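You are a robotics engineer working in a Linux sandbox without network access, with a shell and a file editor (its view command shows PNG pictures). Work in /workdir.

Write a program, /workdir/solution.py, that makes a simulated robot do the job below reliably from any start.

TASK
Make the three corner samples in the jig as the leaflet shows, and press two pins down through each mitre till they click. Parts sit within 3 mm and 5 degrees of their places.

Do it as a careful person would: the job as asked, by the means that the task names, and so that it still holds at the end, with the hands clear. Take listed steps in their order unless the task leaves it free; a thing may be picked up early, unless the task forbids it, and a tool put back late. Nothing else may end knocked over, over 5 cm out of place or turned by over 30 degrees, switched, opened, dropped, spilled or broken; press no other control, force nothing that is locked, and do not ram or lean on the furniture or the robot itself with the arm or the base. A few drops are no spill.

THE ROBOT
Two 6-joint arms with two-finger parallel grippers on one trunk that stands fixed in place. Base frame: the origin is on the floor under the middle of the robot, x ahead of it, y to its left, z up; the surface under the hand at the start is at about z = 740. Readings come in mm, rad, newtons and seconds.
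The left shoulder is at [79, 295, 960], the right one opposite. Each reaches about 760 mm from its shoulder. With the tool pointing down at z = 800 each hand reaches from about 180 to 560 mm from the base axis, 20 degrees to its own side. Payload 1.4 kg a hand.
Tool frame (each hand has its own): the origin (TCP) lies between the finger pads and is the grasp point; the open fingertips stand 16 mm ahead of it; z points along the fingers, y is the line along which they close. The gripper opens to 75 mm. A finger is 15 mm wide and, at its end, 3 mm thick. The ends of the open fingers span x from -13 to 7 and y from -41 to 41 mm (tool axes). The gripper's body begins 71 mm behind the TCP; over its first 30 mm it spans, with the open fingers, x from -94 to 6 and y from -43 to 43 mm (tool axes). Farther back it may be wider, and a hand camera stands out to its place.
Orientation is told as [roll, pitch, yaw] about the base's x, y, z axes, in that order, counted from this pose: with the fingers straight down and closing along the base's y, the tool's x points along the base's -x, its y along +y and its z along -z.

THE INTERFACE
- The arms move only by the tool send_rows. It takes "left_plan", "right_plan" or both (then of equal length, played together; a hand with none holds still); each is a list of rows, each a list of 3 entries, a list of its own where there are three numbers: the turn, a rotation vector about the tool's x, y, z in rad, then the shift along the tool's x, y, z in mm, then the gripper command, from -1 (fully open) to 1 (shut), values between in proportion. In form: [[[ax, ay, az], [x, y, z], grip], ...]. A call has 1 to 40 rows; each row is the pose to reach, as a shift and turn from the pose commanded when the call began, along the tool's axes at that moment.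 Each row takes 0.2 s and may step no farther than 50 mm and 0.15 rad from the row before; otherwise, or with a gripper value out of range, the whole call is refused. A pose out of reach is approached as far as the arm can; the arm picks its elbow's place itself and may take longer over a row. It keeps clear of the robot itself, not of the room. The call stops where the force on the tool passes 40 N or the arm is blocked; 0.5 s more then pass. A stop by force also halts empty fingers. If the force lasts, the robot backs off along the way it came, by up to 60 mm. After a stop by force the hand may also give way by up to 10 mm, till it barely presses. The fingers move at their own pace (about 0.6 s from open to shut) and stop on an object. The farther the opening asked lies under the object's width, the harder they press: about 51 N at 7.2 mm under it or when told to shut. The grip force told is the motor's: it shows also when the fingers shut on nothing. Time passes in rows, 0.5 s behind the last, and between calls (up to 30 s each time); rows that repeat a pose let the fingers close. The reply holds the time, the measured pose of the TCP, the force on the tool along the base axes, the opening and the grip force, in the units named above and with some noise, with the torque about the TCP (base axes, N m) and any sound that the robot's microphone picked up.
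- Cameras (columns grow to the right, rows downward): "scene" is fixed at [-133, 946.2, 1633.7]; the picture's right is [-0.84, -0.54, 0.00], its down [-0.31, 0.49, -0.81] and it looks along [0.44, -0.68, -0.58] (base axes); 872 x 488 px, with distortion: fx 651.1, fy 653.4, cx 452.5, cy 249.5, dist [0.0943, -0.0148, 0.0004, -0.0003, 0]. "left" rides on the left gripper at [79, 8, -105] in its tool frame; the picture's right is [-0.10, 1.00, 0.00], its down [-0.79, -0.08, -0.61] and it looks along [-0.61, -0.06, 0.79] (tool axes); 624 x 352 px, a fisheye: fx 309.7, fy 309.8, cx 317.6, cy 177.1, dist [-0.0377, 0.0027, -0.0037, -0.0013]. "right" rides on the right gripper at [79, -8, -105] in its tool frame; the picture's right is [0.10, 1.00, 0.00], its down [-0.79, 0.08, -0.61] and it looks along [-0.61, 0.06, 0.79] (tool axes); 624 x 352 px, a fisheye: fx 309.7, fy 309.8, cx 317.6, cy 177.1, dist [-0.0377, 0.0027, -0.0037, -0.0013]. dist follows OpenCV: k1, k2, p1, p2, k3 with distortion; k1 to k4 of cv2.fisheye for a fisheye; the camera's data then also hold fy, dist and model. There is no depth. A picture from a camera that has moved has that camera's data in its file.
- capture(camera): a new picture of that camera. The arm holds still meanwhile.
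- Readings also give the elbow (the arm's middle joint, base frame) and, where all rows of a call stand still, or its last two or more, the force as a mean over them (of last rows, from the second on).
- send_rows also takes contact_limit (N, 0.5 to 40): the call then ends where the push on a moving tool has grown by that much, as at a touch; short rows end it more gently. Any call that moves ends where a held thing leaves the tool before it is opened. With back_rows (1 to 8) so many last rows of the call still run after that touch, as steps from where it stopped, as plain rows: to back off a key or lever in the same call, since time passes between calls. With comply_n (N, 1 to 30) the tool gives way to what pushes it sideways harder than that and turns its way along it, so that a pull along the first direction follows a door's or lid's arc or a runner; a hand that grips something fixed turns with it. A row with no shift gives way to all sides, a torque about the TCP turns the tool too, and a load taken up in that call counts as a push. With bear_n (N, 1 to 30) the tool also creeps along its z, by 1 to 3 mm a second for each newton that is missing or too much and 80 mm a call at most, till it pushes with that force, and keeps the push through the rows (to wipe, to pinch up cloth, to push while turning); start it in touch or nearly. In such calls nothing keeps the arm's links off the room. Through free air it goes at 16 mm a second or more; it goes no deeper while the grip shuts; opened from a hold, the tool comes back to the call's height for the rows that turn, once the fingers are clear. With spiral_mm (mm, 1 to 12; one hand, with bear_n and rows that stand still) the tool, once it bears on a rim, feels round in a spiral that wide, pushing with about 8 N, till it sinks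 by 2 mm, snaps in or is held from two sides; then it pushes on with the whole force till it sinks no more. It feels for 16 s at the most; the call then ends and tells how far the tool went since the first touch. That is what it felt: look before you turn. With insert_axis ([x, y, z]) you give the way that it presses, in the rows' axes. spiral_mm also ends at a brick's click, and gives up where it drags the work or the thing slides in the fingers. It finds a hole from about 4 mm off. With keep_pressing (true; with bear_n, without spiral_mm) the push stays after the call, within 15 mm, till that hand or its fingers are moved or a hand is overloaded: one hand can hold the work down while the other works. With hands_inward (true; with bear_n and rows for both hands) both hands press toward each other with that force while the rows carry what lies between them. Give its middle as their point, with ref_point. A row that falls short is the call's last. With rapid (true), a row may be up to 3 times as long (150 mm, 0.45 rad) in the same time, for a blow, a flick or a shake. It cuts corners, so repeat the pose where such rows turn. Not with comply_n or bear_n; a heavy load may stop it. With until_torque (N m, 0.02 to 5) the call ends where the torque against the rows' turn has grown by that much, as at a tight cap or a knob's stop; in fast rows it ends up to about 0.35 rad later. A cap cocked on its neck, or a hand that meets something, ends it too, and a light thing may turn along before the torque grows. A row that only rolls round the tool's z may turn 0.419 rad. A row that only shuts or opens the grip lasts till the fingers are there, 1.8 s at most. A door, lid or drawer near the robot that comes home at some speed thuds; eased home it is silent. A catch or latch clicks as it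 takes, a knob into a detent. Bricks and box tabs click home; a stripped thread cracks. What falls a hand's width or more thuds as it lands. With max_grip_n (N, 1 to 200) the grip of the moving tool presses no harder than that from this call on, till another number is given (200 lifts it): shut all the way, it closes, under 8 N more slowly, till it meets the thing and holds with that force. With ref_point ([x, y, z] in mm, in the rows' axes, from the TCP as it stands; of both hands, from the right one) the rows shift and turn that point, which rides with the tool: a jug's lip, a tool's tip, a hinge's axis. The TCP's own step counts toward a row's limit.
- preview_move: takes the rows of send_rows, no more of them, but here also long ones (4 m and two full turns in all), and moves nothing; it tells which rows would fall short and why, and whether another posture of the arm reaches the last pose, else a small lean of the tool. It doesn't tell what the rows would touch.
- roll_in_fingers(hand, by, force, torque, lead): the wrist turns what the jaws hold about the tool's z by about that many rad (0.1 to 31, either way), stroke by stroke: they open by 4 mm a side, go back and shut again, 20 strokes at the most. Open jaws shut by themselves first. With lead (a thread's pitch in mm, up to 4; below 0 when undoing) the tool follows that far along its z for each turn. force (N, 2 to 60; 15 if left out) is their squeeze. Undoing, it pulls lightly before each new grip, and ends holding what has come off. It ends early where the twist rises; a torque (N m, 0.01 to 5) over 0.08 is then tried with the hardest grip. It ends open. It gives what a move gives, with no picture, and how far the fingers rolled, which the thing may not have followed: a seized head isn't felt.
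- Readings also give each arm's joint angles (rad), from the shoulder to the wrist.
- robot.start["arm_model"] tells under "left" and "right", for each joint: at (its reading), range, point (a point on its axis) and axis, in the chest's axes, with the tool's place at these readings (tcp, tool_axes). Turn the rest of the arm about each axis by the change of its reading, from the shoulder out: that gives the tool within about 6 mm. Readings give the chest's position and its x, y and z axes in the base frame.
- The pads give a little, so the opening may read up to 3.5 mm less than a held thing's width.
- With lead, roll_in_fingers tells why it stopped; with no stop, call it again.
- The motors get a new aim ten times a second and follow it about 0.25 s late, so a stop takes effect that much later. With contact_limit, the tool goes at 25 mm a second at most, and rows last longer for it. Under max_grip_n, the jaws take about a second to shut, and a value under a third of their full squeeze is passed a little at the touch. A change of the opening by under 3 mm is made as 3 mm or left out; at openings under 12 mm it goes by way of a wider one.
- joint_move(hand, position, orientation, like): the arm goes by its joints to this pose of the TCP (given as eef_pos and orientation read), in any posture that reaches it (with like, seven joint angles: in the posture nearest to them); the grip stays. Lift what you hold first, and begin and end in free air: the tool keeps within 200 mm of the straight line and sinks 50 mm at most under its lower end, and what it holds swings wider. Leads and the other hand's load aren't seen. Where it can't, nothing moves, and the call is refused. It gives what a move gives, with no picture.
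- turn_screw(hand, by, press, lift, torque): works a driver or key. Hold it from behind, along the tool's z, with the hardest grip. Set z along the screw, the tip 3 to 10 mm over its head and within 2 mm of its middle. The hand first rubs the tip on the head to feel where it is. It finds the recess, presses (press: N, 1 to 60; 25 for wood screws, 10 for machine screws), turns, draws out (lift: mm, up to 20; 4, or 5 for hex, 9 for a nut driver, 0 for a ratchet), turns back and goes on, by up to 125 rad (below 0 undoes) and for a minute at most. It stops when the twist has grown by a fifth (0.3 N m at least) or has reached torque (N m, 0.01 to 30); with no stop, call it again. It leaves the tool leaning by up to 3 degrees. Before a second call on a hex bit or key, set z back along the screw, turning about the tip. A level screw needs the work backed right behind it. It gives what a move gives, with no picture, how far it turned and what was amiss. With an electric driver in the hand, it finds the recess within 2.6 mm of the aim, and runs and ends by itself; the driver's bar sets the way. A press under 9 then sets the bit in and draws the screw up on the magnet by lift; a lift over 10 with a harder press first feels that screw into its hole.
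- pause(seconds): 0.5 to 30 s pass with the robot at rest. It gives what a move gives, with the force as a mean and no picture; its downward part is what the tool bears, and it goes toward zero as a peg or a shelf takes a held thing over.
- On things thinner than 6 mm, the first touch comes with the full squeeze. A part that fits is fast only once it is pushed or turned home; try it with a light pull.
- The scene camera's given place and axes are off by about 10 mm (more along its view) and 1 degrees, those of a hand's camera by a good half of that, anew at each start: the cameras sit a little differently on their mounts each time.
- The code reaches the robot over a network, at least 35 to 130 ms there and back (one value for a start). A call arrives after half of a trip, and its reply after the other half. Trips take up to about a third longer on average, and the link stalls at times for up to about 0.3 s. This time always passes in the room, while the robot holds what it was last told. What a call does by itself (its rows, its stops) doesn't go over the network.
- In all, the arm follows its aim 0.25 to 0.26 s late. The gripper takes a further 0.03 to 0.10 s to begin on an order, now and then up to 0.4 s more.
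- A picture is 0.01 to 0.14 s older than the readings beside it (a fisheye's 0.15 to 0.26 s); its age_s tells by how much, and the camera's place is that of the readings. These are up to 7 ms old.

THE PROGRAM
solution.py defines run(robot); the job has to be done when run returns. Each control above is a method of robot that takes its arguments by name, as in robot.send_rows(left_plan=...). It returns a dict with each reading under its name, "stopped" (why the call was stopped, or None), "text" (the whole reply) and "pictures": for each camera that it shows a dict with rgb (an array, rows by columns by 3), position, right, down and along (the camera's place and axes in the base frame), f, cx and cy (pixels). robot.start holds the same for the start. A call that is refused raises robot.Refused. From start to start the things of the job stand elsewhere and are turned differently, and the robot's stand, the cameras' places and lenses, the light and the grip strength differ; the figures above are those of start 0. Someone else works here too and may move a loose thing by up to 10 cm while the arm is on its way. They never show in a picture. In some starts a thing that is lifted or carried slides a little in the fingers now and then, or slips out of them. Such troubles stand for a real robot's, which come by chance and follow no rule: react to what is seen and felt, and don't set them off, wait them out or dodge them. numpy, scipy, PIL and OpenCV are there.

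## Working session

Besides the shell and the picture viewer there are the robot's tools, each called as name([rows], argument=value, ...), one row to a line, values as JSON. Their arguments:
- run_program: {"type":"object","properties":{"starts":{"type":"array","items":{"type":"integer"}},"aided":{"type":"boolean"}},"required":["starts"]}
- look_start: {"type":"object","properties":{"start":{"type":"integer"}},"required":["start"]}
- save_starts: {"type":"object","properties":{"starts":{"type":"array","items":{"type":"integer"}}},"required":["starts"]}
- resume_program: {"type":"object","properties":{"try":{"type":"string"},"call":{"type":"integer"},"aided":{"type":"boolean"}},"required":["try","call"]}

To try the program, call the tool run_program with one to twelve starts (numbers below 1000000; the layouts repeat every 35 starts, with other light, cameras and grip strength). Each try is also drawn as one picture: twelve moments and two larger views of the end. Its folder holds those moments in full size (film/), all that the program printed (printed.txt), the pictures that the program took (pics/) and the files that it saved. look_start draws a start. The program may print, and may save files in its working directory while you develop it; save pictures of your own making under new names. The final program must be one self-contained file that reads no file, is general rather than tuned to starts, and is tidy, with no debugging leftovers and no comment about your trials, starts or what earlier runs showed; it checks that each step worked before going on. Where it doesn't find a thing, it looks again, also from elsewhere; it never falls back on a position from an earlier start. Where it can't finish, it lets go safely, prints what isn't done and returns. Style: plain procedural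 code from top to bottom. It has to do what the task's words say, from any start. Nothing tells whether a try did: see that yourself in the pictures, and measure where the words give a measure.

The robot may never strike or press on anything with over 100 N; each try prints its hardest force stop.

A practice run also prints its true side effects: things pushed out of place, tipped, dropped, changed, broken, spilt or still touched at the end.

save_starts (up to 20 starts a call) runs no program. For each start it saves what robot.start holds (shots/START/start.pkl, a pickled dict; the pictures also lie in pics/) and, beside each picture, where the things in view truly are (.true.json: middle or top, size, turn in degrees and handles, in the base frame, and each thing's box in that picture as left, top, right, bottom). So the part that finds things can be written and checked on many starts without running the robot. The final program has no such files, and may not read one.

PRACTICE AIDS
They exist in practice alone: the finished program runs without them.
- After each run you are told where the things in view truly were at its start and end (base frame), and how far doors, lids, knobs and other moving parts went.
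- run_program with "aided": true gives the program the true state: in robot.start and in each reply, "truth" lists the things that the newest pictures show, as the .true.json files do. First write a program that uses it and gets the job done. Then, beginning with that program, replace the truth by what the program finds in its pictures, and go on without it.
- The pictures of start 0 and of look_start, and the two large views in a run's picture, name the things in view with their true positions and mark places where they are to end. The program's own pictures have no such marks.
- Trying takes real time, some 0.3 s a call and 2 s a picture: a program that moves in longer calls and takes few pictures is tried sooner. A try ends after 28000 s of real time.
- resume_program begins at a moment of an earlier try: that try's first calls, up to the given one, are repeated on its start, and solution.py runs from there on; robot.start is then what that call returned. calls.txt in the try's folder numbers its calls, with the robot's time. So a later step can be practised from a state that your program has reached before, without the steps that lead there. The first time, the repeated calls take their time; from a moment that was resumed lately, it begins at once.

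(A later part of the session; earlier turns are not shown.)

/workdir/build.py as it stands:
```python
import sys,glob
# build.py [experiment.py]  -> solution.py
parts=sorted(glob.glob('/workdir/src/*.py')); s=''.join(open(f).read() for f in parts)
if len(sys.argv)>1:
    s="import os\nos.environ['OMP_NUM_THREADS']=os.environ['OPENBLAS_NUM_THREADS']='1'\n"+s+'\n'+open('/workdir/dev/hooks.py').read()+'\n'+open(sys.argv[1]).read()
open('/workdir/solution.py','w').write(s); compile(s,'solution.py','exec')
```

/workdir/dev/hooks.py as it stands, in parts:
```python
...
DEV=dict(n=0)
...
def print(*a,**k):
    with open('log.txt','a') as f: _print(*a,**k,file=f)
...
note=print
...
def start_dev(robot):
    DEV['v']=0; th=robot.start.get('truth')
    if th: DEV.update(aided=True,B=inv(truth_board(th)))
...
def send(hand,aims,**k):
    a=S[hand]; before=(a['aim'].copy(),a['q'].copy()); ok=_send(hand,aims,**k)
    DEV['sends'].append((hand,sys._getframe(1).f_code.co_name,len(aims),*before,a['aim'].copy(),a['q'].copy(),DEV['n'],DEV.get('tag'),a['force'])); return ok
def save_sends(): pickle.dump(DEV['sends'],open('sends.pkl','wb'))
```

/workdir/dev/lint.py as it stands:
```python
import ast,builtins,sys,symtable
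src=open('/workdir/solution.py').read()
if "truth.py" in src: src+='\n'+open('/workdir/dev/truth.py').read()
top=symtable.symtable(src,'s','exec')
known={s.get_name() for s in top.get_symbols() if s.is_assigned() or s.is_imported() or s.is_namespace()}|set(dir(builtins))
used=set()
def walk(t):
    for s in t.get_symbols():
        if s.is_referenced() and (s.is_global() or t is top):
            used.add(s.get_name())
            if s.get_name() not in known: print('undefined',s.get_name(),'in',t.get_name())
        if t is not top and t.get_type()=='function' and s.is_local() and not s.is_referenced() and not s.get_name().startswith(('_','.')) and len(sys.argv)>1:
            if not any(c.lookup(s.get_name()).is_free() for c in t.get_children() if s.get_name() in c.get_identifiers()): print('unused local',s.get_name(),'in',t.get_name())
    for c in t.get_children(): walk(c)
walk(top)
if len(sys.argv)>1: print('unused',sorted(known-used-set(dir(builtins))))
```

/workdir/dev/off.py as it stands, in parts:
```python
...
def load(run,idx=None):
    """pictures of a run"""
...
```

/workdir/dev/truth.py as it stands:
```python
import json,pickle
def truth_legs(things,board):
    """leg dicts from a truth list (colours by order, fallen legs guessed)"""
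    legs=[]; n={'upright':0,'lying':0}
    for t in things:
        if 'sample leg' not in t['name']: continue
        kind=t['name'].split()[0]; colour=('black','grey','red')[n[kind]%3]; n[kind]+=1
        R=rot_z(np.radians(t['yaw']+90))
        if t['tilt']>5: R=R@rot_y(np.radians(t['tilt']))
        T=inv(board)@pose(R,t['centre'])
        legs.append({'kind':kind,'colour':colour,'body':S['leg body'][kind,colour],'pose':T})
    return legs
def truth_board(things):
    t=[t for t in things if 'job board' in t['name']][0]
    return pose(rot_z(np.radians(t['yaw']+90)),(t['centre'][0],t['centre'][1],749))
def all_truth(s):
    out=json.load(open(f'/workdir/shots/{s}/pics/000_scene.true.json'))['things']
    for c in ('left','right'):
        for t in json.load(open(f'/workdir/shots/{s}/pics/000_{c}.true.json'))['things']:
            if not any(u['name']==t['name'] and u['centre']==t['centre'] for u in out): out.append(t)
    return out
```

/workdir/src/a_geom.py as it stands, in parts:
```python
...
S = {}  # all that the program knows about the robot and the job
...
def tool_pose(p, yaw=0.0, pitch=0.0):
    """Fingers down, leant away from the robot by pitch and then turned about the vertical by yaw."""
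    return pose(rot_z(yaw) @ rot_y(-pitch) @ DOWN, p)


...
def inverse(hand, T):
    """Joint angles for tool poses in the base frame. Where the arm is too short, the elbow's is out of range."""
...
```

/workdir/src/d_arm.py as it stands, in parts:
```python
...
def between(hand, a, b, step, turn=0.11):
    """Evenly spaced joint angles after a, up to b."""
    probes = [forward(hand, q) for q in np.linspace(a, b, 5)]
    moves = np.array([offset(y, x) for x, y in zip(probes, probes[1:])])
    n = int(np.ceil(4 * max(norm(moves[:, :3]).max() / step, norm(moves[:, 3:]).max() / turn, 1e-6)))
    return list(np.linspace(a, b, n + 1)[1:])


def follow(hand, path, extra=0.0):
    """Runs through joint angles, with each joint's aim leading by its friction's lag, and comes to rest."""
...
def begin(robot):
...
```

```bash
cd /workdir && cat t62.py && cat exp/e12.py && ls runs | tail -20 && cat L pl.py && ls runs/028*/ && cat dev/kin.py
```

```text
exec(open("dev/off.py").read())
W,H=250,210; im=np.full((H*3,W*6,3),255,np.uint8); cols=[(0,0,255),(0,160,0),(255,0,0),(0,0,0)]
np.set_printoptions(precision=1,suppress=True,linewidth=200)
for r,run in enumerate(sorted(glob.glob('runs/028*'))):
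    D=pickle.load(open(run+'/sends.pkl','rb'))
    for k in range(3):
        d=[x for x in D if x[8]=='stair%d'%k]; aim=np.array([x[5] for x in d]); q=np.array([x[6] for x in d]); c=aim[0]
        for j in range(6):
            sc=[0.3,1,0.8,0.8,0.5,0.5][j]; P=np.c_[(aim[:,j]-c[j])/sc/0.045*W/2+W*(j+.5),-(q[:,j]-c[j])/sc/0.045*H/2+H*(k+.5)].astype(np.int32)
            cv2.polylines(im,[P],False,cols[r],1); cv2.line(im,(W*j,H*(k+1)),(W*(j+1),H*k),(200,200,200))
        d=[x for x in D if x[8]=='step%d'%k]; q0=np.array([x[4] for x in d]); aim=np.array([x[5] for x in d]); q=np.array([x[6] for x in d]); o=''
        for j in range(6):
            mv=q[:,j]-q0[:,j]; lag=(aim-q)[:,j]*1e3; sc=[0.3,1,0.8,0.8,0.5,0.5][j]
            for s in (1,-1):
                m=s*mv>0.002*sc; o+=' %5.1f~%3.1f'%(lag[m].mean(),lag[m].std()) if m.any() else '     -    '
            o+=' |'
        print(run[-3:],k,o,gravity_torques('right',c)[1:4])
cv2.imwrite('tmp/o.png',im)
def run(robot):
    start_dev(robot); begin(robot)
    hand='right'; arm=S[hand]; rng=np.random.default_rng(0)
    for k,(p,pitch) in enumerate((((330,-250,960),0.1),((520,-200,940),0.4),((640,-250,950),0.55))):
        q=inverse(hand,tool_pose(p,0.2,pitch)); note(q); DEV['tag']='go'; follow(hand,between(hand,arm['q'],q,30))
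        DEV['tag']='stair%d'%k; scale=np.array([0.3,1,0.8,0.8,0.5,0.5])
        for a in np.r_[np.arange(0,0.04,0.004),np.arange(0.04,-0.04,-0.004),np.arange(-0.04,0.021,0.004)]: send(hand,[q+a*scale])
        DEV['tag']='step%d'%k
        for _ in range(24):
            step=rng.choice([-1,0,1],6)*rng.uniform(0.003,0.02,6)*scale; step-=0.5*(arm['q']-q)*(step!=0)
            send(hand,[arm['q']+step+np.sign(step)*SLIDING_LAG])
    save_sends()
023_start116
023_start119
024_start105
024_start111
024_start116
024_start119
025_start140
025_start152
026_start140
026_start152
027_start140
027_start143
027_start152
027_start154
027_start157
027_start168
028_start143
028_start152
028_start154
028_start157
#!/bin/bash
# L [run prefix] : log of a run (default: the last)
d=$(ls -d /workdir/runs/${1}* | tail -1); cat $d/log.txt; tail -n 12 $d/printed.txt
# pl.py run.. : compact pin log
import sys,re,glob
for run in sys.argv[1:]:
  for d in sorted(glob.glob('/workdir/runs/'+run+'*')):
    L=open(d+'/log.txt').read().split('\n'); on=False; out=d[-12:]
    for l in L:
        l=re.sub(r' +',' ',l.replace('[ ','[')).strip()
        if l.startswith('pin '): on=True; out+='\n'+re.sub(r"array|[()',]",'',l)
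        if not on: continue
        w=l.split(' ')
        tr=l.split('|')[1].strip() if '|' in l else ''
        if w[0]=='take': out+=' take'+l[l.index('['):]
        elif w[0]=='tip': out+='\n  tip'+l[l.index('['):]
        elif w[0]=='aimed': out+=' aim'+w[1]+l[l.index('['):l.index(']')+1]
        elif w[0]=='dip': out+=' dip'+w[1]+l[l.index('['):l.index(']')+1]+' '+tr
        elif w[0]=='sink': last=' sink'+w[1]+l[l.index('['):l.index(']')+1]+' '+tr; out=re.sub(r'\n   sink[^\n]*$','',out)+'\n  '+last
        elif w[0]=='push': out=re.sub(r' push\d+\[[^\]]*\]$','',out)+' push'+w[1]+l[l.index('['):l.index(']')+1]
        elif w[0] in('after','pressed'): out+=' '+re.sub(r'(\.\d)\d+',r'\1',l)
        elif w[0] in('STOP','PIN','REFUSED'): out+='\n  '+l[:110]
    print(out)
runs/028_start143/:
c001.pkl
c002.pkl
calls.txt
film
film.png
log.txt
pics
printed.txt
sends.pkl
solution.py

runs/028_start152/:
c001.pkl
c002.pkl
calls.txt
film
film.png
log.txt
pics
printed.txt
sends.pkl
solution.py

runs/028_start154/:
c001.pkl
c002.pkl
calls.txt
film
film.png
log.txt
pics
printed.txt
sends.pkl
solution.py

runs/028_start157/:
c001.pkl
c002.pkl
calls.txt
film
film.png
log.txt
pics
printed.txt
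sends.pkl
solution.py
import numpy as np
from scipy.spatial.transform import Rotation as Rot
R0=np.diag([-1.,1,-1])
SGN={'left':-1.0,'right':1.0}
LO=np.array([-2.583,-1.5359,0.0349,-1.5359,0.0349,-2.0595]); HI=np.array([3.019,2.0595,3.0543,1.5359,3.1067,2.0595])
def rx(a): c,s=np.cos(a),np.sin(a); return np.array([[1,0,0],[0,c,-s],[0,s,c]])
def ry(a): c,s=np.cos(a),np.sin(a); return np.array([[c,0,s],[0,1,0],[-s,0,c]])
def rz(a): c,s=np.cos(a),np.sin(a); return np.array([[c,-s,0],[s,c,0],[0,0,1]])
def mk(R,p):
    T=np.eye(4);T[:3,:3]=R;T[:3,3]=p;return T
def inv(T): return mk(T[:3,:3].T,-T[:3,:3].T@T[:3,3])
def fk(h,q,full=False):
    s=SGN[h]; A=rz(s*q[0]); b=np.array([60,-s*300,960.])
    S=b+A@[20,0,0]; B=A@ry(q[1]); E=S+B@[0,0,264]
    C=A@ry(q[1]+q[2]-np.pi/2); P=E+C@[245,0,60]
    D=A@ry(q[1]+q[2]+q[3]-np.pi); W=P+D@[0,0,-74]
    F=D@rx(-s*(q[4]-np.pi/2)); R=F@rz(-s*q[5])@R0
    T=mk(R,W+R@[44,0,166.3])
    if full: return T,np.array([b,S,E,P,W,W]),np.array([s*A[:,2],A[:,1],A[:,1],A[:,1],-s*D[:,0],-s*F[:,2]])
    return T
def ik(h,T):
    s=SGN[h]; R=T[:3,:3]; W=T[:3,3]-R@[44,0,166.3]-[60,-s*300,960.]
    hd=np.arctan2(W[1],W[0]); A=rz(hd); M=A.T@R@R0; W=A.T@W
    b=np.arcsin(np.clip(-M[1,2],-1,1)); a=np.arctan2(M[0,2],M[2,2]); c=np.arctan2(M[1,0],M[1,1])
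    P=W-ry(a)@[0,0,-74]-[20,0,0]; r=np.hypot(P[0],P[2]); L=np.hypot(245,60)
    if r>264+L-0.5 or r<60: return None
    q1=np.arctan2(P[0],P[2])-np.arccos((r*r+264**2-L*L)/(2*r*264))
    q2=np.arccos((r*r-264**2-L*L)/(2*264*L))+np.arctan2(60,245)
    return np.array([s*hd,q1,q2,a+np.pi-q1-q2,np.pi/2-s*b,-s*c])
def margin(h,T):
    q=ik(h,T)
    if q is None: return -1
    return min((q-LO).min(),(HI-q).min(),q[2]-0.45)
def pose(r,h):
    return mk(Rot.from_euler('xyz',r[h+'_orientation']).as_matrix()@R0,r[h+'_eef_pos'])
def joints(r,h): return np.delete(np.array(r[h+'_joint angles']),2)
def euler(T): return Rot.from_matrix(T[:3,:3]@R0).as_euler('xyz')
def cam_nom(h):
    s=SGN[h]; r=np.array([0.0975*s,0.9952,0]); a=np.array([-0.609,0.0597*s,0.791]); a/=np.linalg.norm(a); r=r-a*(r@a); r/=np.linalg.norm(r)
    return mk(np.array([r,np.cross(a,r),a]).T,[79.25,-7.75*s,-105.4])
def tool(p,yaw=0,pitch=0,roll=0): return mk(rz(yaw)@ry(pitch)@rx(roll)@R0,p)
def jac(h,q):
    T,P,A=fk(h,q,True); return np.vstack([np.cross(A,T[:3,3]-P).T,A.T])
```

```bash
cd /workdir && cat src/f_find.py
```

```text
# ---------------------------------------------------------------- choosing views

TABLE_SPOTS = grid(np.arange(-200, 241, 40), np.arange(-460, 501, 40), [10])
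JIG_BOX = np.array([[JIG_X - 18, -185, 0], [JIG_X + 18, 185, CHANNEL_RIM]])


def viewpoints(hand):
    """Postures high over the table from which the hand may look: joint angles, and the camera's poses."""
    turns = [tool_pose((0, 0, 0), *turn) for turn in grid(np.arange(-1.5, 1.6, 0.5), [-0.7, -0.35, 0, 0.35])]
    places = grid(np.arange(-330, 101, 60), np.arange(-40, 501, 90) * SIDE[hand], [170, 240, 310])
    tools = (np.array([shift(place) for place in places])[:, None] @ turns).reshape(-1, 4, 4)
    q, cameras = inverse(hand, S['board'] @ tools), tools @ S[hand]['mount']
    ahead = np.minimum((S['board'] @ tools)[:, 0, 3], (S['board'] @ cameras)[:, 0, 3])
    keep = (joint_margins(q).min(1) > 0.2) & (posture_cost(q) < 0.8) & (ahead > 190)
    return q[keep], cameras[keep]


def sight(hand, cameras, spots, near):
    """How well each camera pose shows each spot, from 0 to 1, and the ways from the spots to the cameras."""
    arm = S[hand]
    ways = cameras[:, None, :3, 3] - spots + 1e-6
    uv = project(arm['lens'], -ways @ cameras[:, :3, :3])
    walls = (JIG_BOX[:, None, None] - spots) / ways
    hidden = np.maximum(walls.min(0).max(2), 0) < walls.max(0).min(2)
    return sample(arm['open view'], uv / 4) * ~hidden * np.minimum(near / norm(ways), 1) ** 2, unit(ways)


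def open_view(hand):
    """A small map of the picture: 1 where the open hand leaves the view free, fading to 0 at the borders."""
    arm = S[hand]
    uv = grid(np.arange(0, 352, 4.0), np.arange(0, 624, 4.0))[:, ::-1]
    own = cast(seen_from(arm['mount'], hand_items(EYE, 75)), pixel_rays(arm['lens'], uv))[1] >= 0
    free = (in_frame(arm['lens'], uv) & ~own).reshape(88, 156).astype(np.uint8)
    free[-1] = 0
    return np.minimum(cv2.distanceTransform(free, cv2.DIST_L2, 3) / 7, 1)


def look_for(spots, near, pictures, hands=HANDS):
    """Takes the picture that adds most to what the pictures so far show of the spots."""
    choices = []
    for hand in hands:
        q, cameras = viewpoints(hand)
        gain, ways = sight(hand, cameras, spots, near)
        gain /= np.sqrt(gain.mean(0) + 0.02)
        for picture in pictures:
            had, way = sight(picture['hand'], picture['pose'][None], spots, near)
            gain *= (1 - 0.55 * had) * (1 - np.minimum(2.5 * had, 0.9) * np.exp(-(norm(ways - way) / 0.4) ** 2))
        marks = sight(hand, cameras, grid([-100, 0], np.arange(-300, 301, 100), [10]), 330)[0].sum(1)
        gain = gain.sum(1) * np.minimum(0.3 + marks / 4, 1) / (1 + 0.05 * norm(q - S[hand]['q']))
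        choices.append((gain.max(), hand, q[gain.argmax()]))
    _, hand, q = max(choices)
    park(OTHER[hand])
    rise(hand)
    S[hand]['opening'] = 75.0
    travel(hand, q)
    pictures.append(look(hand))


# ---------------------------------------------------------------- finding the legs

# A shade is a pixel's lightness, redness and blueness, as logarithms counted from the board's blue: middle and spread.
SHADES = {'blue': ((-0.1, 0, 0), (0.35, 0.04, 0.035)), 'green': ((-0.25, -0.03, -0.27), (0.35, 0.05, 0.045)),
          'wood': ((-0.3, 0.41, -0.49), (0.7, 0.07, 0.08)), 'paper': ((0.4, 0.2, -0.24), (0.2, 0.07, 0.08)),
          'dark': ((-1.3, 0.17, -0.14), (0.4, 0.12, 0.08)), 'grey': ((-0.4, 0.15, -0.15), (0.4, 0.06, 0.06)),
          'red': ((-1.0, 0.6, -0.08), (0.5, 0.2, 0.1))}
VOXEL = 5.0
VOLUME_LOW, VOLUME_SHAPE = np.array([-220.0, -480.0, -12.0]), (99, 209, 24)
LEG_SPOTS = np.array([(v, w, a) for v in (-6.5, 0, 6.5) for w in (-10, -3, 5, 12.5) for a in np.arange(-47, 50, 8.5)
                      if a < w + 33 and (w > -9 or v == 0)])  # inside an upright leg
LIKE_UPRIGHT = {'upright': EYE, 'lying': pose(rot_z(np.pi) @ rot_x(np.pi / 2))}  # gives either kind the same outline
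RESTS = [(np.eye(3), 50), (rot_x(np.pi / 2), 15), (rot_x(-np.pi / 2), 15), (rot_y(np.pi / 2), 9), (rot_y(-np.pi / 2), 9)]


def likeness(shades, name):
    middle, spread = SHADES[name]
    return (1 + (((shades - middle) / spread) ** 2).sum(-1) / 6) ** -4


def weigh_pixels(picture):
    """Adds half-size maps to a located picture: its shades, the known scene's distance, and votes for or against a leg."""
    uv = grid(np.arange(0, 352, 2.0), np.arange(0, 624, 2.0))[:, ::-1]
    distance, _, material, _ = cast(seen_from(picture['pose'], world_items()) + picture['own'], pixel_rays(picture, uv))
    distance = np.where(in_frame(picture, uv), np.minimum(distance, 2000), 0).reshape(176, 312).astype(np.float32)
    blue, green, wood, hand, unknown = [material.reshape(176, 312) == MATERIAL[name] for name in ('blue', 'green', 'wood', 'hand', 'unknown')]
    logs = np.log(picture['soft'][::2, ::2] + 8)
    if blue.sum() > 500:
        S[picture['hand']]['blue'] = np.median(logs[blue], 0)
    shades = ((logs - S[picture['hand']]['blue']) @ [[1 / 3, 1, 0], [1 / 3, -1, -1], [1 / 3, 0, 1]]).astype(np.float32)
    table = likeness(shades, 'blue') + likeness(shades, 'green') + likeness(shades, 'paper') * ~(blue | wood)
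    leg = np.max([likeness(shades, name) for name in ('dark', 'grey', 'red')], 0)
    around = gaussian_filter(1.0 * (distance > 0) * ~hand * (table + 0.03 > leg), 12) / (gaussian_filter(1.0 * (distance > 0) * ~hand, 12) + 1e-3)
    stray = np.select([blue | wood, green | unknown], [0.0, np.clip(1.4 - 2 * around, 0.1, 1)], 1.0)
    scene = table + cv2.dilate(wood * 1.0, np.ones((3, 3))) * likeness(shades, 'wood')
    scene += cv2.dilate(stray, np.ones((3, 3))) * leg
    picture.update(shades=shades, votes=((leg - scene) / (leg + scene + 0.02)).astype(np.float32),
                   depth=cv2.erode(distance, np.ones((3, 3))))


def leg_volume(pictures):
    """For each voxel over the table: up to 1 where all views show a leg, below 0 where any shows the bare scene."""
    centres = VOLUME_LOW + VOXEL * grid(*map(np.arange, VOLUME_SHAPE))
    votes, voters = np.zeros(len(centres)), np.full(len(centres), 0.8)
    for picture in pictures:
        P = apply(inv(picture['pose']), centres)
        uv = project(picture, P)
        vote, depth = sample(np.dstack([picture['votes'], picture['depth']]), uv / 2).T
        vote *= in_frame(picture, uv) * (norm(P) < depth + 8) * np.minimum(350 / norm(P), 1) ** 2
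        votes, voters = votes + np.where(vote < 0, 2 * vote, vote), voters + np.abs(vote)
    volume = np.maximum(votes / voters, -0.4)
    for body in (S['board body'], S['jig body']):
        for low, high in zip(body['low'], body['high']):
            volume[((centres > low + 1) & (centres < high - 1)).all(1)] = -0.6
    return volume.reshape(VOLUME_SHAPE), centres


def on_board(p):
    return (np.abs(p[..., :2]) < (164.5, 429.6)).all(-1)


def best_fill(volume, R, p, height=None):
    """Breeds poses of the leg's shape till it fills the voted voxels best. With a height, it rests on the board or the table."""
    random = np.random.default_rng(0)
    for spread in np.geomspace(1, 0.1, 10):
        if height:
            p = np.c_[p[:, :2], height - 9.0 * ~on_board(p)]
        spots = (LEG_SPOTS @ R.transpose(0, 2, 1) + p[:, None] - VOLUME_LOW) / VOXEL
        full = map_coordinates(volume, np.moveaxis(spots, -1, 0), order=1, cval=-0.4).mean(1)
        best, parents = pose(R[full.argmax()], p[full.argmax()]), np.resize(np.argsort(-full)[:15], 240)
        steps = random.normal(size=(240, 6)) * [5, 5, 8, 0.12, 0.12, 0.5] * spread * (np.arange(240) >= 15)[:, None]
        steps = steps.reshape(-1, 2, 3) @ R[parents].transpose(0, 2, 1)
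        R, p = Rotation.from_rotvec(steps[:, 1] * (UP if height else 1)).as_matrix() @ R[parents], p[parents] + steps[:, 0]
    return {'pose': best, 'full': full.max() - 0.08 * (not height), 'rests': bool(height)}


def leg_shapes(volume, seed):
    """The ways in which a leg's shape may fill the voted voxels round a seed: resting on any side, or leaning."""
    yaws, alongs = grid(np.arange(0, np.pi, 0.1), np.arange(-36, 37, 12)).T
    turns, shapes = Rotation.from_rotvec(np.outer(yaws, UP)).as_matrix(), []
    for R, height in RESTS:
        shapes.append(best_fill(volume, turns @ R, seed + alongs[:, None] * (turns @ R)[..., 2], height))
        T = shapes[-1]['pose']
        shapes.append(best_fill(volume, (rot_z(np.pi) @ T[:3, :3])[None], T[None, :3, 3], height))
    R = Rotation.random(2240, random_state=0).as_matrix()
    free = best_fill(volume, R, seed + np.tile(alongs, 10)[:, None] * R[..., 2])
    if max(shape['full'] for shape in shapes) < free['full'] + 0.1 * ~on_board(seed):
        shapes += [dict(free, pose=free['pose'] @ np.diag(flip)) for flip in grid(*[(1, -1)] * 3, [1]) if flip.prod() > 0]
    shapes.sort(key=lambda shape: -shape['full'])
    shapes = [shape for shape in shapes[:10] if shape['full'] > shapes[0]['full'] - 0.2]
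    standing = [shape for shape in shapes if shape['rests'] and shape['pose'][2, 2] > 0.5][:1]
    return shapes + [dict(shape, pose=shape['pose'] @ pose(rot_z(k * np.pi / 4))) for shape in standing for k in (1, 2, 3, 5, 6, 7)]


def covered(body, T, picture):
    """The votes, shades and materials of the pixels where a body at T would show, their areas and how they face up."""
    T = inv(picture['pose']) @ T
    outline = project(picture, apply(T, body['frame'])) / 2
    low, high = np.clip([outline.min(0), outline.max(0) + 1], 0, (312, 176)).astype(int)
    u, v = grid(*map(np.arange, low, high)).T
    distance, _, material, normal = cast([(body, T)], pixel_rays(picture, 2 * np.c_[u, v]))
    shown = distance < picture['depth'][v, u] + 8
    return {'votes': picture['votes'][v, u][shown], 'shades': picture['shades'][v, u][shown], 'material': material[shown],
            'area': (np.minimum(distance[shown], 330) * 2 / picture['f']) ** 2, 'facing': normal[shown] @ picture['pose'][2, :3]}


def colour_misfits(parts):
    """How far the covered pixels are from each colour of leg."""
    sides = np.vstack([np.c_[part['shades'], part['facing']][(part['material'] != MATERIAL['cut']) & (part['votes'] > -0.3)]
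                       for part in parts] + [[-0.9, 0.2, 0, 0]])
    light, red = np.median(sides[:, 0] - 0.55 * np.maximum(sides[:, 3], 0)), np.percentile(sides[:, 1], (50, 65, 80)).mean()
    return {'red': np.hypot(max(light + 1.1, 0) / 0.3, max(0.32 - red, 0) / 0.06),
            'grey': np.hypot(max(-0.7 - light, 0) / 0.25, max(red - 0.19, 0) / 0.06),
            'black': np.hypot(max(light + 1.2, 0) / 0.25, max(red - 0.2, 0) / 0.06)}


def at_rest(T):
    """The pose with its small tilt taken out and set on the board or the table, if it is near to that."""
    k = np.abs(T[2, :3]).argmax()
    flat = pose(rot_vec(np.cross(T[:3, k] * np.sign(T[2, k]), UP)) @ T[:3, :3], T[:3, 3])
    flat[2, 3] = min((50, 15, 9), key=lambda height: abs(height - 9 * ~on_board(T[:3, 3]) - T[2, 3])) - 9 * ~on_board(T[:3, 3])
    return flat if abs(T[2, k]) > 0.997 and abs(flat[2, 3] - T[2, 3]) < 2.5 else T


def judge_leg(kind, colour, outline, rests, pictures, reaches):
    """Fits a leg with about this outline to the pictures' edges, and rates the fit."""
    leg = {'body': S['leg body'][kind, colour]}
    spread = (5, 5, 0.3, 0.01, 0.01, 0.2) if rests and on_board(outline[:3, 3]) else (5, 5, 4, 0.12, 0.12, 0.2)
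    fit = fit_leg(leg, outline @ LIKE_UPRIGHT[kind], pictures, spread, reaches)
    parts = [covered(leg['body'], fit['pose'], picture) for picture in pictures]
    cover = np.mean([part['votes'] @ part['area'] for part in parts]) / 2000
    return dict(fit, kind=kind, rests=rests, outline=fit['pose'] @ inv(LIKE_UPRIGHT[kind]), parts=parts, cover=cover,
                worth=fit['score'] + 0.5 * cover + 0.1 * (fit['pose'][2, 2] > 0.9))


def unlike(fit, other):
    return norm(offset(fit['outline'], other['outline']) / np.repeat([6, 0.3], 3)) > 1


def read_leg(shapes, pictures):
    """The best fit of either kind among the shapes, its lead over other outlines, and the misfit of each colour."""
    parts = [covered(S['leg body']['upright', 'grey'], shapes[0]['pose'], picture) for picture in pictures]
    shown = np.array([np.sqrt(len(part['area']) * part['area'].sum()) for part in parts])
    best = [k for k in np.argsort(-shown)[:5] if shown[k] >= 0.25 * shown.max()]
    pictures, misfits = [pictures[k] for k in best], colour_misfits([parts[k] for k in best])
    colour, fits, outlines = min(misfits, key=misfits.get), [], []
    for shape in shapes:
        kinds = [kind for kind in LEG_AXES if (shape['pose'] @ LIKE_UPRIGHT[kind])[2, 2] > 0.9] or LEG_AXES
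        lifts = (0, 8) if shape['rests'] and not on_board(shape['pose'][:3, 3]) else (0,)
        fits += [judge_leg(kind, colour, shift(lift * UP) @ shape['pose'], shape['rests'], pictures, (10, 5))
                 for kind in kinds for lift in lifts]
    for fit in sorted(fits, key=lambda fit: -fit['worth']):
        if all(unlike(fit, other) for other in outlines):
            outlines.append(fit)
    fits = [judge_leg(kind, colour, fit['outline'], fit['rests'], pictures, (5, 3)) for fit in outlines[:3] for kind in LEG_AXES]
    fits.sort(key=lambda fit: -fit['worth'])
    return {'best': fits[0], 'lead': fits[0]['worth'] - max([fit['worth'] for fit in fits if unlike(fit, fits[0])], default=0),
            'misfits': colour_misfits(fits[0]['parts']), 'views': len(pictures), **{fit['kind']: fit for fit in fits[::-1]}}


def leg_readings(pictures, count):
    """So many things in the pictures that might be legs and are not yet known."""
    for picture in pictures:
        weigh_pixels(picture)
    (volume, centres), readings = leg_volume(pictures), []
    for _ in range(count):
        seed = centres[(gaussian_filter(volume, 1.3) - 0.7 * gaussian_filter(volume, 4)).argmax()]
        shapes = leg_shapes(volume, seed)
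        if shapes[0]['full'] > 0:
            readings.append(read_leg(shapes, pictures))
        T = readings[-1]['best']['outline'] if shapes[0]['full'] > 0 else shapes[0]['pose']
        volume.ravel()[(np.abs((centres - T[:3, 3]) @ T[:3, :3]) < [15, 20, 56]).all(1) | (norm(centres - seed) < 18)] = -0.4
    return sorted(readings, key=lambda reading: -reading['best']['worth'])


def name_legs(readings, strictness):
    """Gives the missing legs the poses of those readings that leave no doubt, the clearest first. Gives the other readings."""
    while missing_legs():
        known = np.array([leg['pose'][:3, 3] for leg in S['legs'] if leg['pose'] is not None]).reshape(-1, 3)
        readings = [reading for reading in readings if (norm(known - reading['best']['pose'][:3, 3]) > 17).all()]
        clearest = 0.06 * strictness, None, None
        for reading in readings:
            worths = [reading[leg['kind']]['worth'] - 0.08 * reading['misfits'][leg['colour']] for leg in missing_legs()]
            leg, (second, first) = missing_legs()[np.argmax(worths)], np.sort(worths + [0])[-2:]
            fit = reading[leg['kind']]
            clear = fit['score'] > 0.28 + 0.07 * strictness and fit['cover'] > 0.12 and reading['lead'] >= 0.06 * strictness
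            fitting = reading['misfits'][leg['colour']] < 2 - 0.7 * strictness and reading['best']['worth'] - fit['worth'] < 0.2 - 0.15 * strictness
            if clear and fitting and reading['views'] > 1 and first - second > clearest[0]:
                clearest = first - second, leg, fit
        if clearest[1] is None:
            break
        clearest[1]['pose'] = at_rest(clearest[2]['pose'])
    return readings


def find_legs(pictures):
    """Finds the missing legs in these pictures and in as many more as that takes."""
    for strictness in (1, 1, 0.7, 0.5, 0.2, 0, 0):
        doubtful = name_legs(leg_readings(pictures, len(missing_legs()) + 3), strictness)
        note(' found', strictness, DEV['n'], 'missing', [(leg['kind'], leg['colour']) for leg in missing_legs()])
        if not missing_legs():
            break
        for reading in doubtful[:len(missing_legs())]:
            for _ in range(2 if reading['best']['score'] > 0.2 else 1):
                look_for(apply(reading['best']['outline'], LEG_SPOTS[::20]), 200, pictures)
        if strictness < 1 or len(doubtful) < len(missing_legs()):
            for _ in range(2):
                look_for(TABLE_SPOTS, 350, pictures)
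    S['seeking'] = False


def survey():
    """Looks over the whole table with both hands and finds the six legs."""
    pictures = []
    for hand in HANDS:
        jump(hand, parked(hand))
    for hand in HANDS:
        for _ in range(6):
            look_for(TABLE_SPOTS[TABLE_SPOTS[:, 1] * SIDE[hand] > -70], 350, pictures, [hand])
    find_legs(pictures)


def find_again(leg):
    """Looks for a missing leg, first round the place where it was last seen."""
    pictures, spots, S['seeking'] = [], TABLE_SPOTS, True
    if leg['last seen'] is not None:
        spots = spots[np.argsort(norm((spots - leg['last seen'])[:, :2]))[:45]]
    for _ in range(4):
        look_for(spots, 280, pictures)
    find_legs(pictures)
```

```bash
cd /workdir && cat > t63.py <<'E'
exec(open("dev/off.py").read())
np.set_printoptions(precision=1,suppress=True,linewidth=200)
import sys
run=sorted(glob.glob('runs/028*'))[int(sys.argv[1])]; D=pickle.load(open(run+'/sends.pkl','rb'))
k=int(sys.argv[2])
d=[x for x in D if x[8]=='stair%d'%k]; aim=np.array([x[5] for x in d]); q=np.array([x[6] for x in d]); c=aim[0]
print(c.round(2))
for a,b in zip(aim,q): print(' '.join('%5.1f'%v for v in (a-c)*1e3),'|',' '.join('%5.1f'%v for v in (b-c)*1e3),'|',' '.join('%5.1f'%v for v in (a-b)*1e3))
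E
python t63.py 0 1; cat runs/028_start143/log.txt; head -30 runs/028_start143/calls.txt
```

```text
[0.2 0.6 1.2 0.9 1.6 0. ]
  0.0   0.0   0.0   0.0   0.0   0.0 |  -1.1  -3.3   4.3  -2.0  -1.7  -3.2 |   1.1   3.3  -4.3   2.0   1.7   3.2
  1.2   4.0   3.2   3.2   2.0   2.0 |  -0.9  -2.0   4.8   3.9  -0.9  -3.1 |   2.1   6.0  -1.6  -0.7   2.9   5.1
  2.4   8.0   6.4   6.4   4.0   4.0 |  -0.7  -2.4   4.5   3.4  -1.2   0.3 |   3.1  10.4   1.9   3.0   5.2   3.7
  3.6  12.0   9.6   9.6   6.0   6.0 |  -0.6  -0.9  15.5   1.7  -2.5  -0.8 |   4.2  12.9  -5.9   7.9   8.5   6.8
  4.8  16.0  12.8  12.8   8.0   8.0 |  -0.2   0.3  14.8   3.4  -0.2   5.4 |   5.0  15.7  -2.0   9.4   8.2   2.6
  6.0  20.0  16.0  16.0  10.0  10.0 |   0.0   3.5  20.3   4.6  -0.5   5.0 |   6.0  16.5  -4.3  11.4  10.5   5.0
  7.2  24.0  19.2  19.2  12.0  12.0 |   1.1  14.9  23.0  15.9   0.9   9.0 |   6.1   9.1  -3.8   3.3  11.1   3.0
  8.4  28.0  22.4  22.4  14.0  14.0 |   3.8  15.6  23.4  15.4   4.5   9.8 |   4.6  12.4  -1.0   7.0   9.5   4.2
  9.6  32.0  25.6  25.6  16.0  16.0 |   4.3  16.3  25.7  18.1   4.4  10.2 |   5.3  15.7  -0.1   7.5  11.6   5.8
 10.8  36.0  28.8  28.8  18.0  18.0 |   6.9  24.7  30.6  26.1   6.3  16.4 |   3.9  11.3  -1.8   2.7  11.7   1.6
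 12.0  40.0  32.0  32.0  20.0  20.0 |   8.0  25.3  48.1  20.2  10.2  20.8 |   4.0  14.7 -16.1  11.8   9.8  -0.8
 10.8  36.0  28.8  28.8  18.0  18.0 |   7.8  25.4  46.4  22.2   8.4  18.8 |   3.0  10.6 -17.6   6.6   9.6  -0.8
  9.6  32.0  25.6  25.6  16.0  16.0 |   5.6  24.8  42.8  22.1   7.9  18.6 |   4.0   7.2 -17.2   3.5   8.1  -2.6
  8.4  28.0  22.4  22.4  14.0  14.0 |   6.0  23.5  36.2  22.5   7.9  18.1 |   2.4   4.5 -13.8  -0.1   6.1  -4.1
  7.2  24.0  19.2  19.2  12.0  12.0 |   5.4  23.2  35.8  22.2   7.8  17.1 |   1.8   0.8 -16.6  -3.0   4.2  -5.1
  6.0  20.0  16.0  16.0  10.0  10.0 |   5.6  23.2  27.8  21.3  10.3  12.9 |   0.4  -3.2 -11.8  -5.3  -0.3  -2.9
  4.8  16.0  12.8  12.8   8.0   8.0 |   1.8  23.3  16.3  17.2   5.8   9.5 |   3.0  -7.3  -3.5  -4.4   2.2  -1.5
  3.6  12.0   9.6   9.6   6.0   6.0 |   2.1  22.0  14.8  15.9   6.4   9.7 |   1.5 -10.0  -5.2  -6.3  -0.4  -3.7
  2.4   8.0   6.4   6.4   4.0   4.0 |   1.7  21.9  14.8  13.5   8.1   5.0 |   0.7 -13.9  -8.4  -7.1  -4.1  -1.0
  1.2   4.0   3.2   3.2   2.0   2.0 |   4.8  17.1   4.9   1.6   8.7   5.5 |  -3.6 -13.1  -1.7   1.6  -6.7  -3.5
  0.0   0.0   0.0   0.0   0.0   0.0 |   1.8  17.6   4.7   2.1   6.5   2.6 |  -1.8 -17.6  -4.7  -2.1  -6.5  -2.6
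 -1.2  -4.0  -3.2  -3.2  -2.0  -2.0 |   1.1  15.2   4.5   1.7   3.8   3.4 |  -2.3 -19.2  -7.7  -4.9  -5.8  -5.4
 -2.4  -8.0  -6.4  -6.4  -4.0  -4.0 |   0.9   8.5   2.1  -3.6   3.6   0.1 |  -3.3 -16.5  -8.5  -2.8  -7.6  -4.1
 -3.6 -12.0  -9.6  -9.6  -6.0  -6.0 |  -0.2   6.2  -2.7  -3.4  -0.7  -1.9 |  -3.4 -18.2  -6.9  -6.2  -5.3  -4.1
 -4.8 -16.0 -12.8 -12.8  -8.0  -8.0 |   0.3   1.6  -4.8 -10.7   1.8  -0.5 |  -5.1 -17.6  -8.0  -2.1  -9.8  -7.5
 -6.0 -20.0 -16.0 -16.0 -10.0 -10.0 |  -2.0  -0.0  -9.3 -10.0  -3.8  -5.4 |  -4.0 -20.0  -6.7  -6.0  -6.2  -4.6
 -7.2 -24.0 -19.2 -19.2 -12.0 -12.0 |  -2.3  -6.0 -10.3 -14.7  -3.9  -6.2 |  -4.9 -18.0  -8.9  -4.5  -8.1  -5.8
 -8.4 -28.0 -22.4 -22.4 -14.0 -14.0 |  -3.2 -11.2 -11.3 -21.3  -6.7 -12.5 |  -5.2 -16.8 -11.1  -1.1  -7.3  -1.5
 -9.6 -32.0 -25.6 -25.6 -16.0 -16.0 |  -5.7 -12.3 -16.3 -20.8  -9.3 -12.3 |  -3.9 -19.7  -9.3  -4.8  -6.7  -3.7
-10.8 -36.0 -28.8 -28.8 -18.0 -18.0 |  -5.5 -14.6 -17.0 -22.5  -8.5 -12.1 |  -5.3 -21.4 -11.8  -6.3  -9.5  -5.9
-12.0 -40.0 -32.0 -32.0 -20.0 -20.0 |  -7.0 -18.7 -22.9 -27.9 -11.5 -18.4 |  -5.0 -21.3  -9.1  -4.1  -8.5  -1.6
-10.8 -36.0 -28.8 -28.8 -18.0 -18.0 |  -7.8 -19.6 -22.2 -28.6 -11.0 -17.0 |  -3.0 -16.4  -6.6  -0.2  -7.0  -1.0
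 -9.6 -32.0 -25.6 -25.6 -16.0 -16.0 |  -7.2 -19.7 -22.1 -28.5  -9.4 -16.6 |  -2.4 -12.3  -3.5   2.9  -6.6   0.6
 -8.4 -28.0 -22.4 -22.4 -14.0 -14.0 |  -7.4 -19.6 -21.8 -28.6 -10.9 -16.8 |  -1.0  -8.4  -0.6   6.2  -3.1   2.8
 -7.2 -24.0 -19.2 -19.2 -12.0 -12.0 |  -6.9 -19.3 -18.3 -23.8 -10.3 -16.5 |  -0.3  -4.7  -0.9   4.6  -1.7   4.5
 -6.0 -20.0 -16.0 -16.0 -10.0 -10.0 |  -5.9 -18.9 -18.7 -22.2  -8.9 -13.1 |  -0.1  -1.1   2.7   6.2  -1.1   3.1
 -4.8 -16.0 -12.8 -12.8  -8.0  -8.0 |  -5.6 -17.3 -18.3 -16.0  -9.1 -13.5 |   0.8   1.3   5.5   3.2   1.1   5.5
 -3.6 -12.0  -9.6  -9.6  -6.0  -6.0 |  -3.7 -17.6 -17.6 -14.8  -9.0  -8.9 |   0.1   5.6   8.0   5.2   3.0   2.9
 -2.4  -8.0  -6.4  -6.4  -4.0  -4.0 |  -5.7 -16.0 -11.8  -8.6  -9.7  -7.0 |   3.3   8.0   5.4   2.2   5.7   3.0
 -1.2  -4.0  -3.2  -3.2  -2.0  -2.0 |  -3.2 -16.0  -6.1  -9.0  -8.5  -6.7 |   2.0  12.0   2.9   5.8   6.5   4.7
  0.0   0.0   0.0   0.0   0.0  -0.0 |  -2.5  -9.6  -4.2  -5.0  -8.5  -2.9 |   2.5   9.6   4.2   5.0   8.5   2.9
  1.2   4.0   3.2   3.2   2.0   2.0 |  -1.8  -6.6   0.6  -2.2  -9.3  -0.4 |   3.0  10.6   2.6   5.4  11.3   2.4
  2.4   8.0   6.4   6.4   4.0   4.0 |  -1.5  -5.6   8.1  -2.1  -8.5   1.0 |   3.9  13.6  -1.7   8.5  12.5   3.0
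  3.6  12.0   9.6   9.6   6.0   6.0 |  -0.7  -2.8   8.8  -1.9  -3.2   2.2 |   4.3  14.8   0.8  11.5   9.2   3.8
  4.8  16.0  12.8  12.8   8.0   8.0 |   0.5   2.2   9.1  -0.7  -1.6   5.9 |   4.3  13.8   3.7  13.5   9.6   2.1
  6.0  20.0  16.0  16.0  10.0  10.0 |   1.1   3.5  20.3   3.1   0.8   6.9 |   4.9  16.5  -4.3  12.9   9.2   3.1
[ 0.18  0.09  1.8   1.15  1.57 -0.02]
[0.21 0.58 1.23 0.92 1.58 0.01]
[ 0.08  1.14  0.24  1.21  1.51 -0.11]
1 3.2 s send_rows
2 4.0 s send_rows
3 4.7 s send_rows
4 5.6 s send_rows
5 6.3 s send_rows
6 7.1 s send_rows
7 7.8 s send_rows
8 8.6 s send_rows
9 9.4 s send_rows
10 10.1 s send_rows
11 10.9 s send_rows
12 11.7 s send_rows
13 12.4 s send_rows
14 13.2 s send_rows
15 13.9 s send_rows
16 14.7 s send_rows
17 15.4 s send_rows
18 16.2 s send_rows
19 17.0 s send_rows
20 17.7 s send_rows
21 18.5 s send_rows
22 19.2 s send_rows
23 20.0 s send_rows
24 20.8 s send_rows
25 21.5 s send_rows
26 22.3 s send_rows
27 23.1 s send_rows
28 23.8 s send_rows
29 24.6 s send_rows
30 25.3 s send_rows
```

```bash
cd /workdir && cat > t64.py <<'E'
exec(open("dev/off.py").read())
np.set_printoptions(precision=1,suppress=True,linewidth=200)
import collections
R=collections.defaultdict(list)
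for run in sorted(glob.glob('runs/027*')):
    try: D=pickle.load(open(run+'/sends.pkl','rb'))
    except Exception as e: print(run,e); continue
    for x in D:
        hand,who,n,a0,q0,a1,q1=x[:7]
        if np.abs(a1-a0).max()<1e-9: R['still'].append(q1-q0)
        elif n==1 and np.abs(a1-q0).max()<1e-9: R['relax'].append(q1-q0)
for k,v in R.items():
    v=np.array(v)*1e3; print(k,len(v),'median abs',np.median(np.abs(v),0),'90%',np.percentile(np.abs(v),90,0))
    print(v[::len(v)//12])
E
python t64.py; cat dev/off.py; cat runs/028_start143/printed.txt | head -20
```

```text
runs/027_start140 [Errno 2] No such file or directory: 'runs/027_start140/sends.pkl'
runs/027_start143 [Errno 2] No such file or directory: 'runs/027_start143/sends.pkl'
runs/027_start152 [Errno 2] No such file or directory: 'runs/027_start152/sends.pkl'
runs/027_start154 [Errno 2] No such file or directory: 'runs/027_start154/sends.pkl'
runs/027_start157 [Errno 2] No such file or directory: 'runs/027_start157/sends.pkl'
runs/027_start168 [Errno 2] No such file or directory: 'runs/027_start168/sends.pkl'
import os
os.environ['OMP_NUM_THREADS']=os.environ['OPENBLAS_NUM_THREADS']='1'
import glob,sys,time,pickle,json
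exec(compile(''.join(open(f).read() for f in sorted(glob.glob('/workdir/src/*.py'))),'src','exec')); exec(open('/workdir/dev/truth.py').read())
np.set_printoptions(precision=2,suppress=True,linewidth=200); cv2.setNumThreads(1)
class Fake:
    def __init__(s,n): s.start=pickle.load(open(f'/workdir/shots/{n}/start.pkl','rb'))
def load(run,idx=None):
    """pictures of a run"""
    if 'board body' not in S: build_models()
    S.update(jig=EYE,pins=list(PIN_PLACES)); pics=[]
    for f in sorted(glob.glob(f'/workdir/runs/{run}/c[0-9]*.pkl')):
        if idx is not None and int(f[-7:-4]) not in idx: continue
        d=pickle.load(open(f,'rb')); p=prepared(d['pic']); p['own']=seen_from(d['mount'],hand_items(EYE,d['gap'])); p['tag']=d['tag']; p['n']=int(f[-7:-4]); p['d']=d
        if d['holds']: p['own']+=seen_from(d['mount'],[(S['leg body'][d['holds']],d['grasp'])])
        pics.append(p); S['board']=d['board']
    S['legs']=[{'kind':k,'colour':c,'body':S['leg body'][k,c],'pose':None} for k in LEG_AXES for c in LEG_COLOURS]
    return pics
def layout_truth(s):
    th=all_truth(s%35); return truth_legs(th,truth_board(th)),[t for t in th if 'sample leg' in t['name']]
def draw(p,items,scale=1,colour=(0,255,0)):
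    im=cv2.resize((255*(p['rgb'][:,:,::-1]/255.)**0.75).astype(np.uint8),None,fx=scale,fy=scale,interpolation=cv2.INTER_CUBIC)
    its=seen_from(p['pose'],items)
    for b,T in its:
        P=apply(T,b['points']); ok=cast(its+p['own'],unit(P))[0]>norm(P)-0.7
        for u,v in (project(p,P[ok])+0.5)*scale-0.5: cv2.circle(im,(int(round(u)),int(round(v))),0,colour,-1)
    return im
def run_truth(run):
    th=pickle.load(open(f'/workdir/runs/{run}/truth.pkl','rb')); return truth_legs(th,truth_board(th)),[t for t in th if 'sample leg' in t['name']]
DEV=dict(n=0); note=lambda *a,**k: None
def extra(): return ''
def mm(x): return np.round(x*[1,1,1,1e3,1e3,1e3],1)
```

```bash
cd /workdir && cat > exp/e13.py <<'E'
def run(robot):
    start_dev(robot); begin(robot)
    hand='right'; arm=S[hand]; rng=np.random.default_rng(0)
    q=inverse(hand,tool_pose((520,-200,940),0.2,0.4)); DEV['tag']='go'; follow(hand,between(hand,arm['q'],q,30)); note(S['reply']['text'])
    q=arm['aim'].copy()
    DEV['tag']='zero1'
    for _ in range(8): send(hand,[q])
    DEV['tag']='zero5'
    for _ in range(5): send(hand,[q]*5)
    DEV['tag']='tiny'
    for k in range(16): send(hand,[q+1e-5*(k%2)])
    d=np.array([0.03,0.05,0.05,0.04,0.03,0.03])
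    for tag,rows,hold in (('rep1',1,0),('rep1h',1,3),('rep8',8,0)):
        DEV['tag']=tag
        for k in range(16):
            a,b=arm['aim'],q+d*(k%2)*0.6
            send(hand,list(np.linspace(a,b,rows+1)[1:])+[b]*hold)
    send(hand,[q]); send(hand,[arm['q']]); q=arm['aim'].copy()
    for j in (0,1,2,4):
        DEV['tag']='one%d'%j
        for a in np.r_[np.arange(1,15),np.arange(14,-1,-2)]*[0.001,0.002,0.002,0,0.002][j]: send(hand,[q+np.eye(6)[j]*a])
    save_sends()
E
python build.py exp/e13.py && python dev/lint.py
```

```text
(no output)
```

run_program(starts=[143,157], aided=true)

```text
start 143: the program ran to its end; ended at 169 s after 168 calls; force stops 0; side effects: none; picture: runs/029_start143/film.png
truly, at the start (base frame, mm): upright sample leg middle [438.0, 243.0, 799.0], turned 161.0 degrees; lying sample leg middle [399.0, -464.0, 764.0], turned 98.0 degrees; upright sample leg middle [680.0, 213.0, 799.0], turned -102.0 degrees; lying sample leg middle [376.0, -330.0, 764.0], turned -33.0 degrees; upright sample leg middle [562.0, 206.0, 799.0], turned 130.0 degrees; lying sample leg middle [527.0, -373.0, 764.0], turned 148.0 degrees; corner sample job board middle [530.0, -132.0, 757.0], turned -90.0 degrees; pinning jig middle [590.0, -132.0, 798.0], turned -90.0 degrees; keepsake button middle [383.0, 388.0, 750.0], turned -90.0 degrees
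truly, at the end (base frame, mm): upright sample leg middle [438.0, 243.0, 799.0], turned 161.0 degrees; lying sample leg middle [399.0, -464.0, 764.0], turned 98.0 degrees; upright sample leg middle [680.0, 213.0, 799.0], turned -102.0 degrees; lying sample leg middle [376.0, -330.0, 764.0], turned -33.0 degrees; upright sample leg middle [562.0, 206.0, 799.0], turned 130.0 degrees; lying sample leg middle [527.0, -373.0, 764.0], turned 148.0 degrees; corner pin middle [470.0, -32.0, 761.0], turned -90.0 degrees; corner pin middle [470.0, -72.0, 761.0], turned -90.0 degrees; corner pin middle [470.0, -112.0, 761.0], turned -90.0 degrees; corner pin middle [470.0, -152.0, 761.0], turned -90.0 degrees; corner pin middle [470.0, -192.0, 761.0], turned -90.0 degrees; corner pin middle [470.0, -232.0, 761.0], turned -90.0 degrees; pinning jig middle [590.0, -132.0, 798.0], turned -90.0 degrees; corner sample job board middle [530.0, -132.0, 757.0], turned -90.0 degrees; leaflet middle [852.0, -198.0, 873.0], turned -80.0 degrees; keepsake button middle [383.0, 388.0, 750.0], turned -90.0 degrees

start 157: the program ran to its end; ended at 176 s after 168 calls; force stops 0; side effects: none; picture: runs/029_start157/film.png
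truly, at the start (base frame, mm): upright sample leg middle [390.0, 322.0, 799.0], turned -43.0 degrees; lying sample leg middle [342.0, -426.0, 764.0], turned -24.0 degrees; upright sample leg middle [462.0, 257.0, 799.0], turned -32.0 degrees; lying sample leg middle [300.0, 8.0, 764.0], turned 96.0 degrees; upright sample leg middle [406.0, 190.0, 799.0], turned 36.0 degrees; lying sample leg middle [329.0, -138.0, 764.0], turned 76.0 degrees; corner sample job board middle [430.0, -32.0, 757.0], turned -90.0 degrees; pinning jig middle [490.0, -32.0, 798.0], turned -90.0 degrees; keepsake button middle [283.0, 488.0, 750.0], turned -90.0 degrees
truly, at the end (base frame, mm): upright sample leg middle [390.0, 322.0, 799.0], turned -43.0 degrees; lying sample leg middle [342.0, -426.0, 764.0], turned -24.0 degrees; upright sample leg middle [462.0, 257.0, 799.0], turned -32.0 degrees; lying sample leg middle [300.0, 8.0, 764.0], turned 96.0 degrees; upright sample leg middle [406.0, 190.0, 799.0], turned 36.0 degrees; lying sample leg middle [329.0, -138.0, 764.0], turned 76.0 degrees; corner pin middle [370.0, 68.0, 761.0], turned -90.0 degrees; corner pin middle [370.0, 28.0, 761.0], turned -90.0 degrees; corner pin middle [370.0, -12.0, 761.0], turned -90.0 degrees; corner pin middle [370.0, -52.0, 761.0], turned -90.0 degrees; corner pin middle [370.0, -92.0, 761.0], turned -90.0 degrees; corner pin middle [370.0, -132.0, 761.0], turned -90.0 degrees; pinning jig middle [490.0, -32.0, 798.0], turned -90.0 degrees; corner sample job board middle [430.0, -32.0, 757.0], turned -90.0 degrees; leaflet middle [738.0, -17.0, 873.0], turned -93.0 degrees; keepsake button middle [283.0, 488.0, 750.0], turned -90.0 degrees
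```

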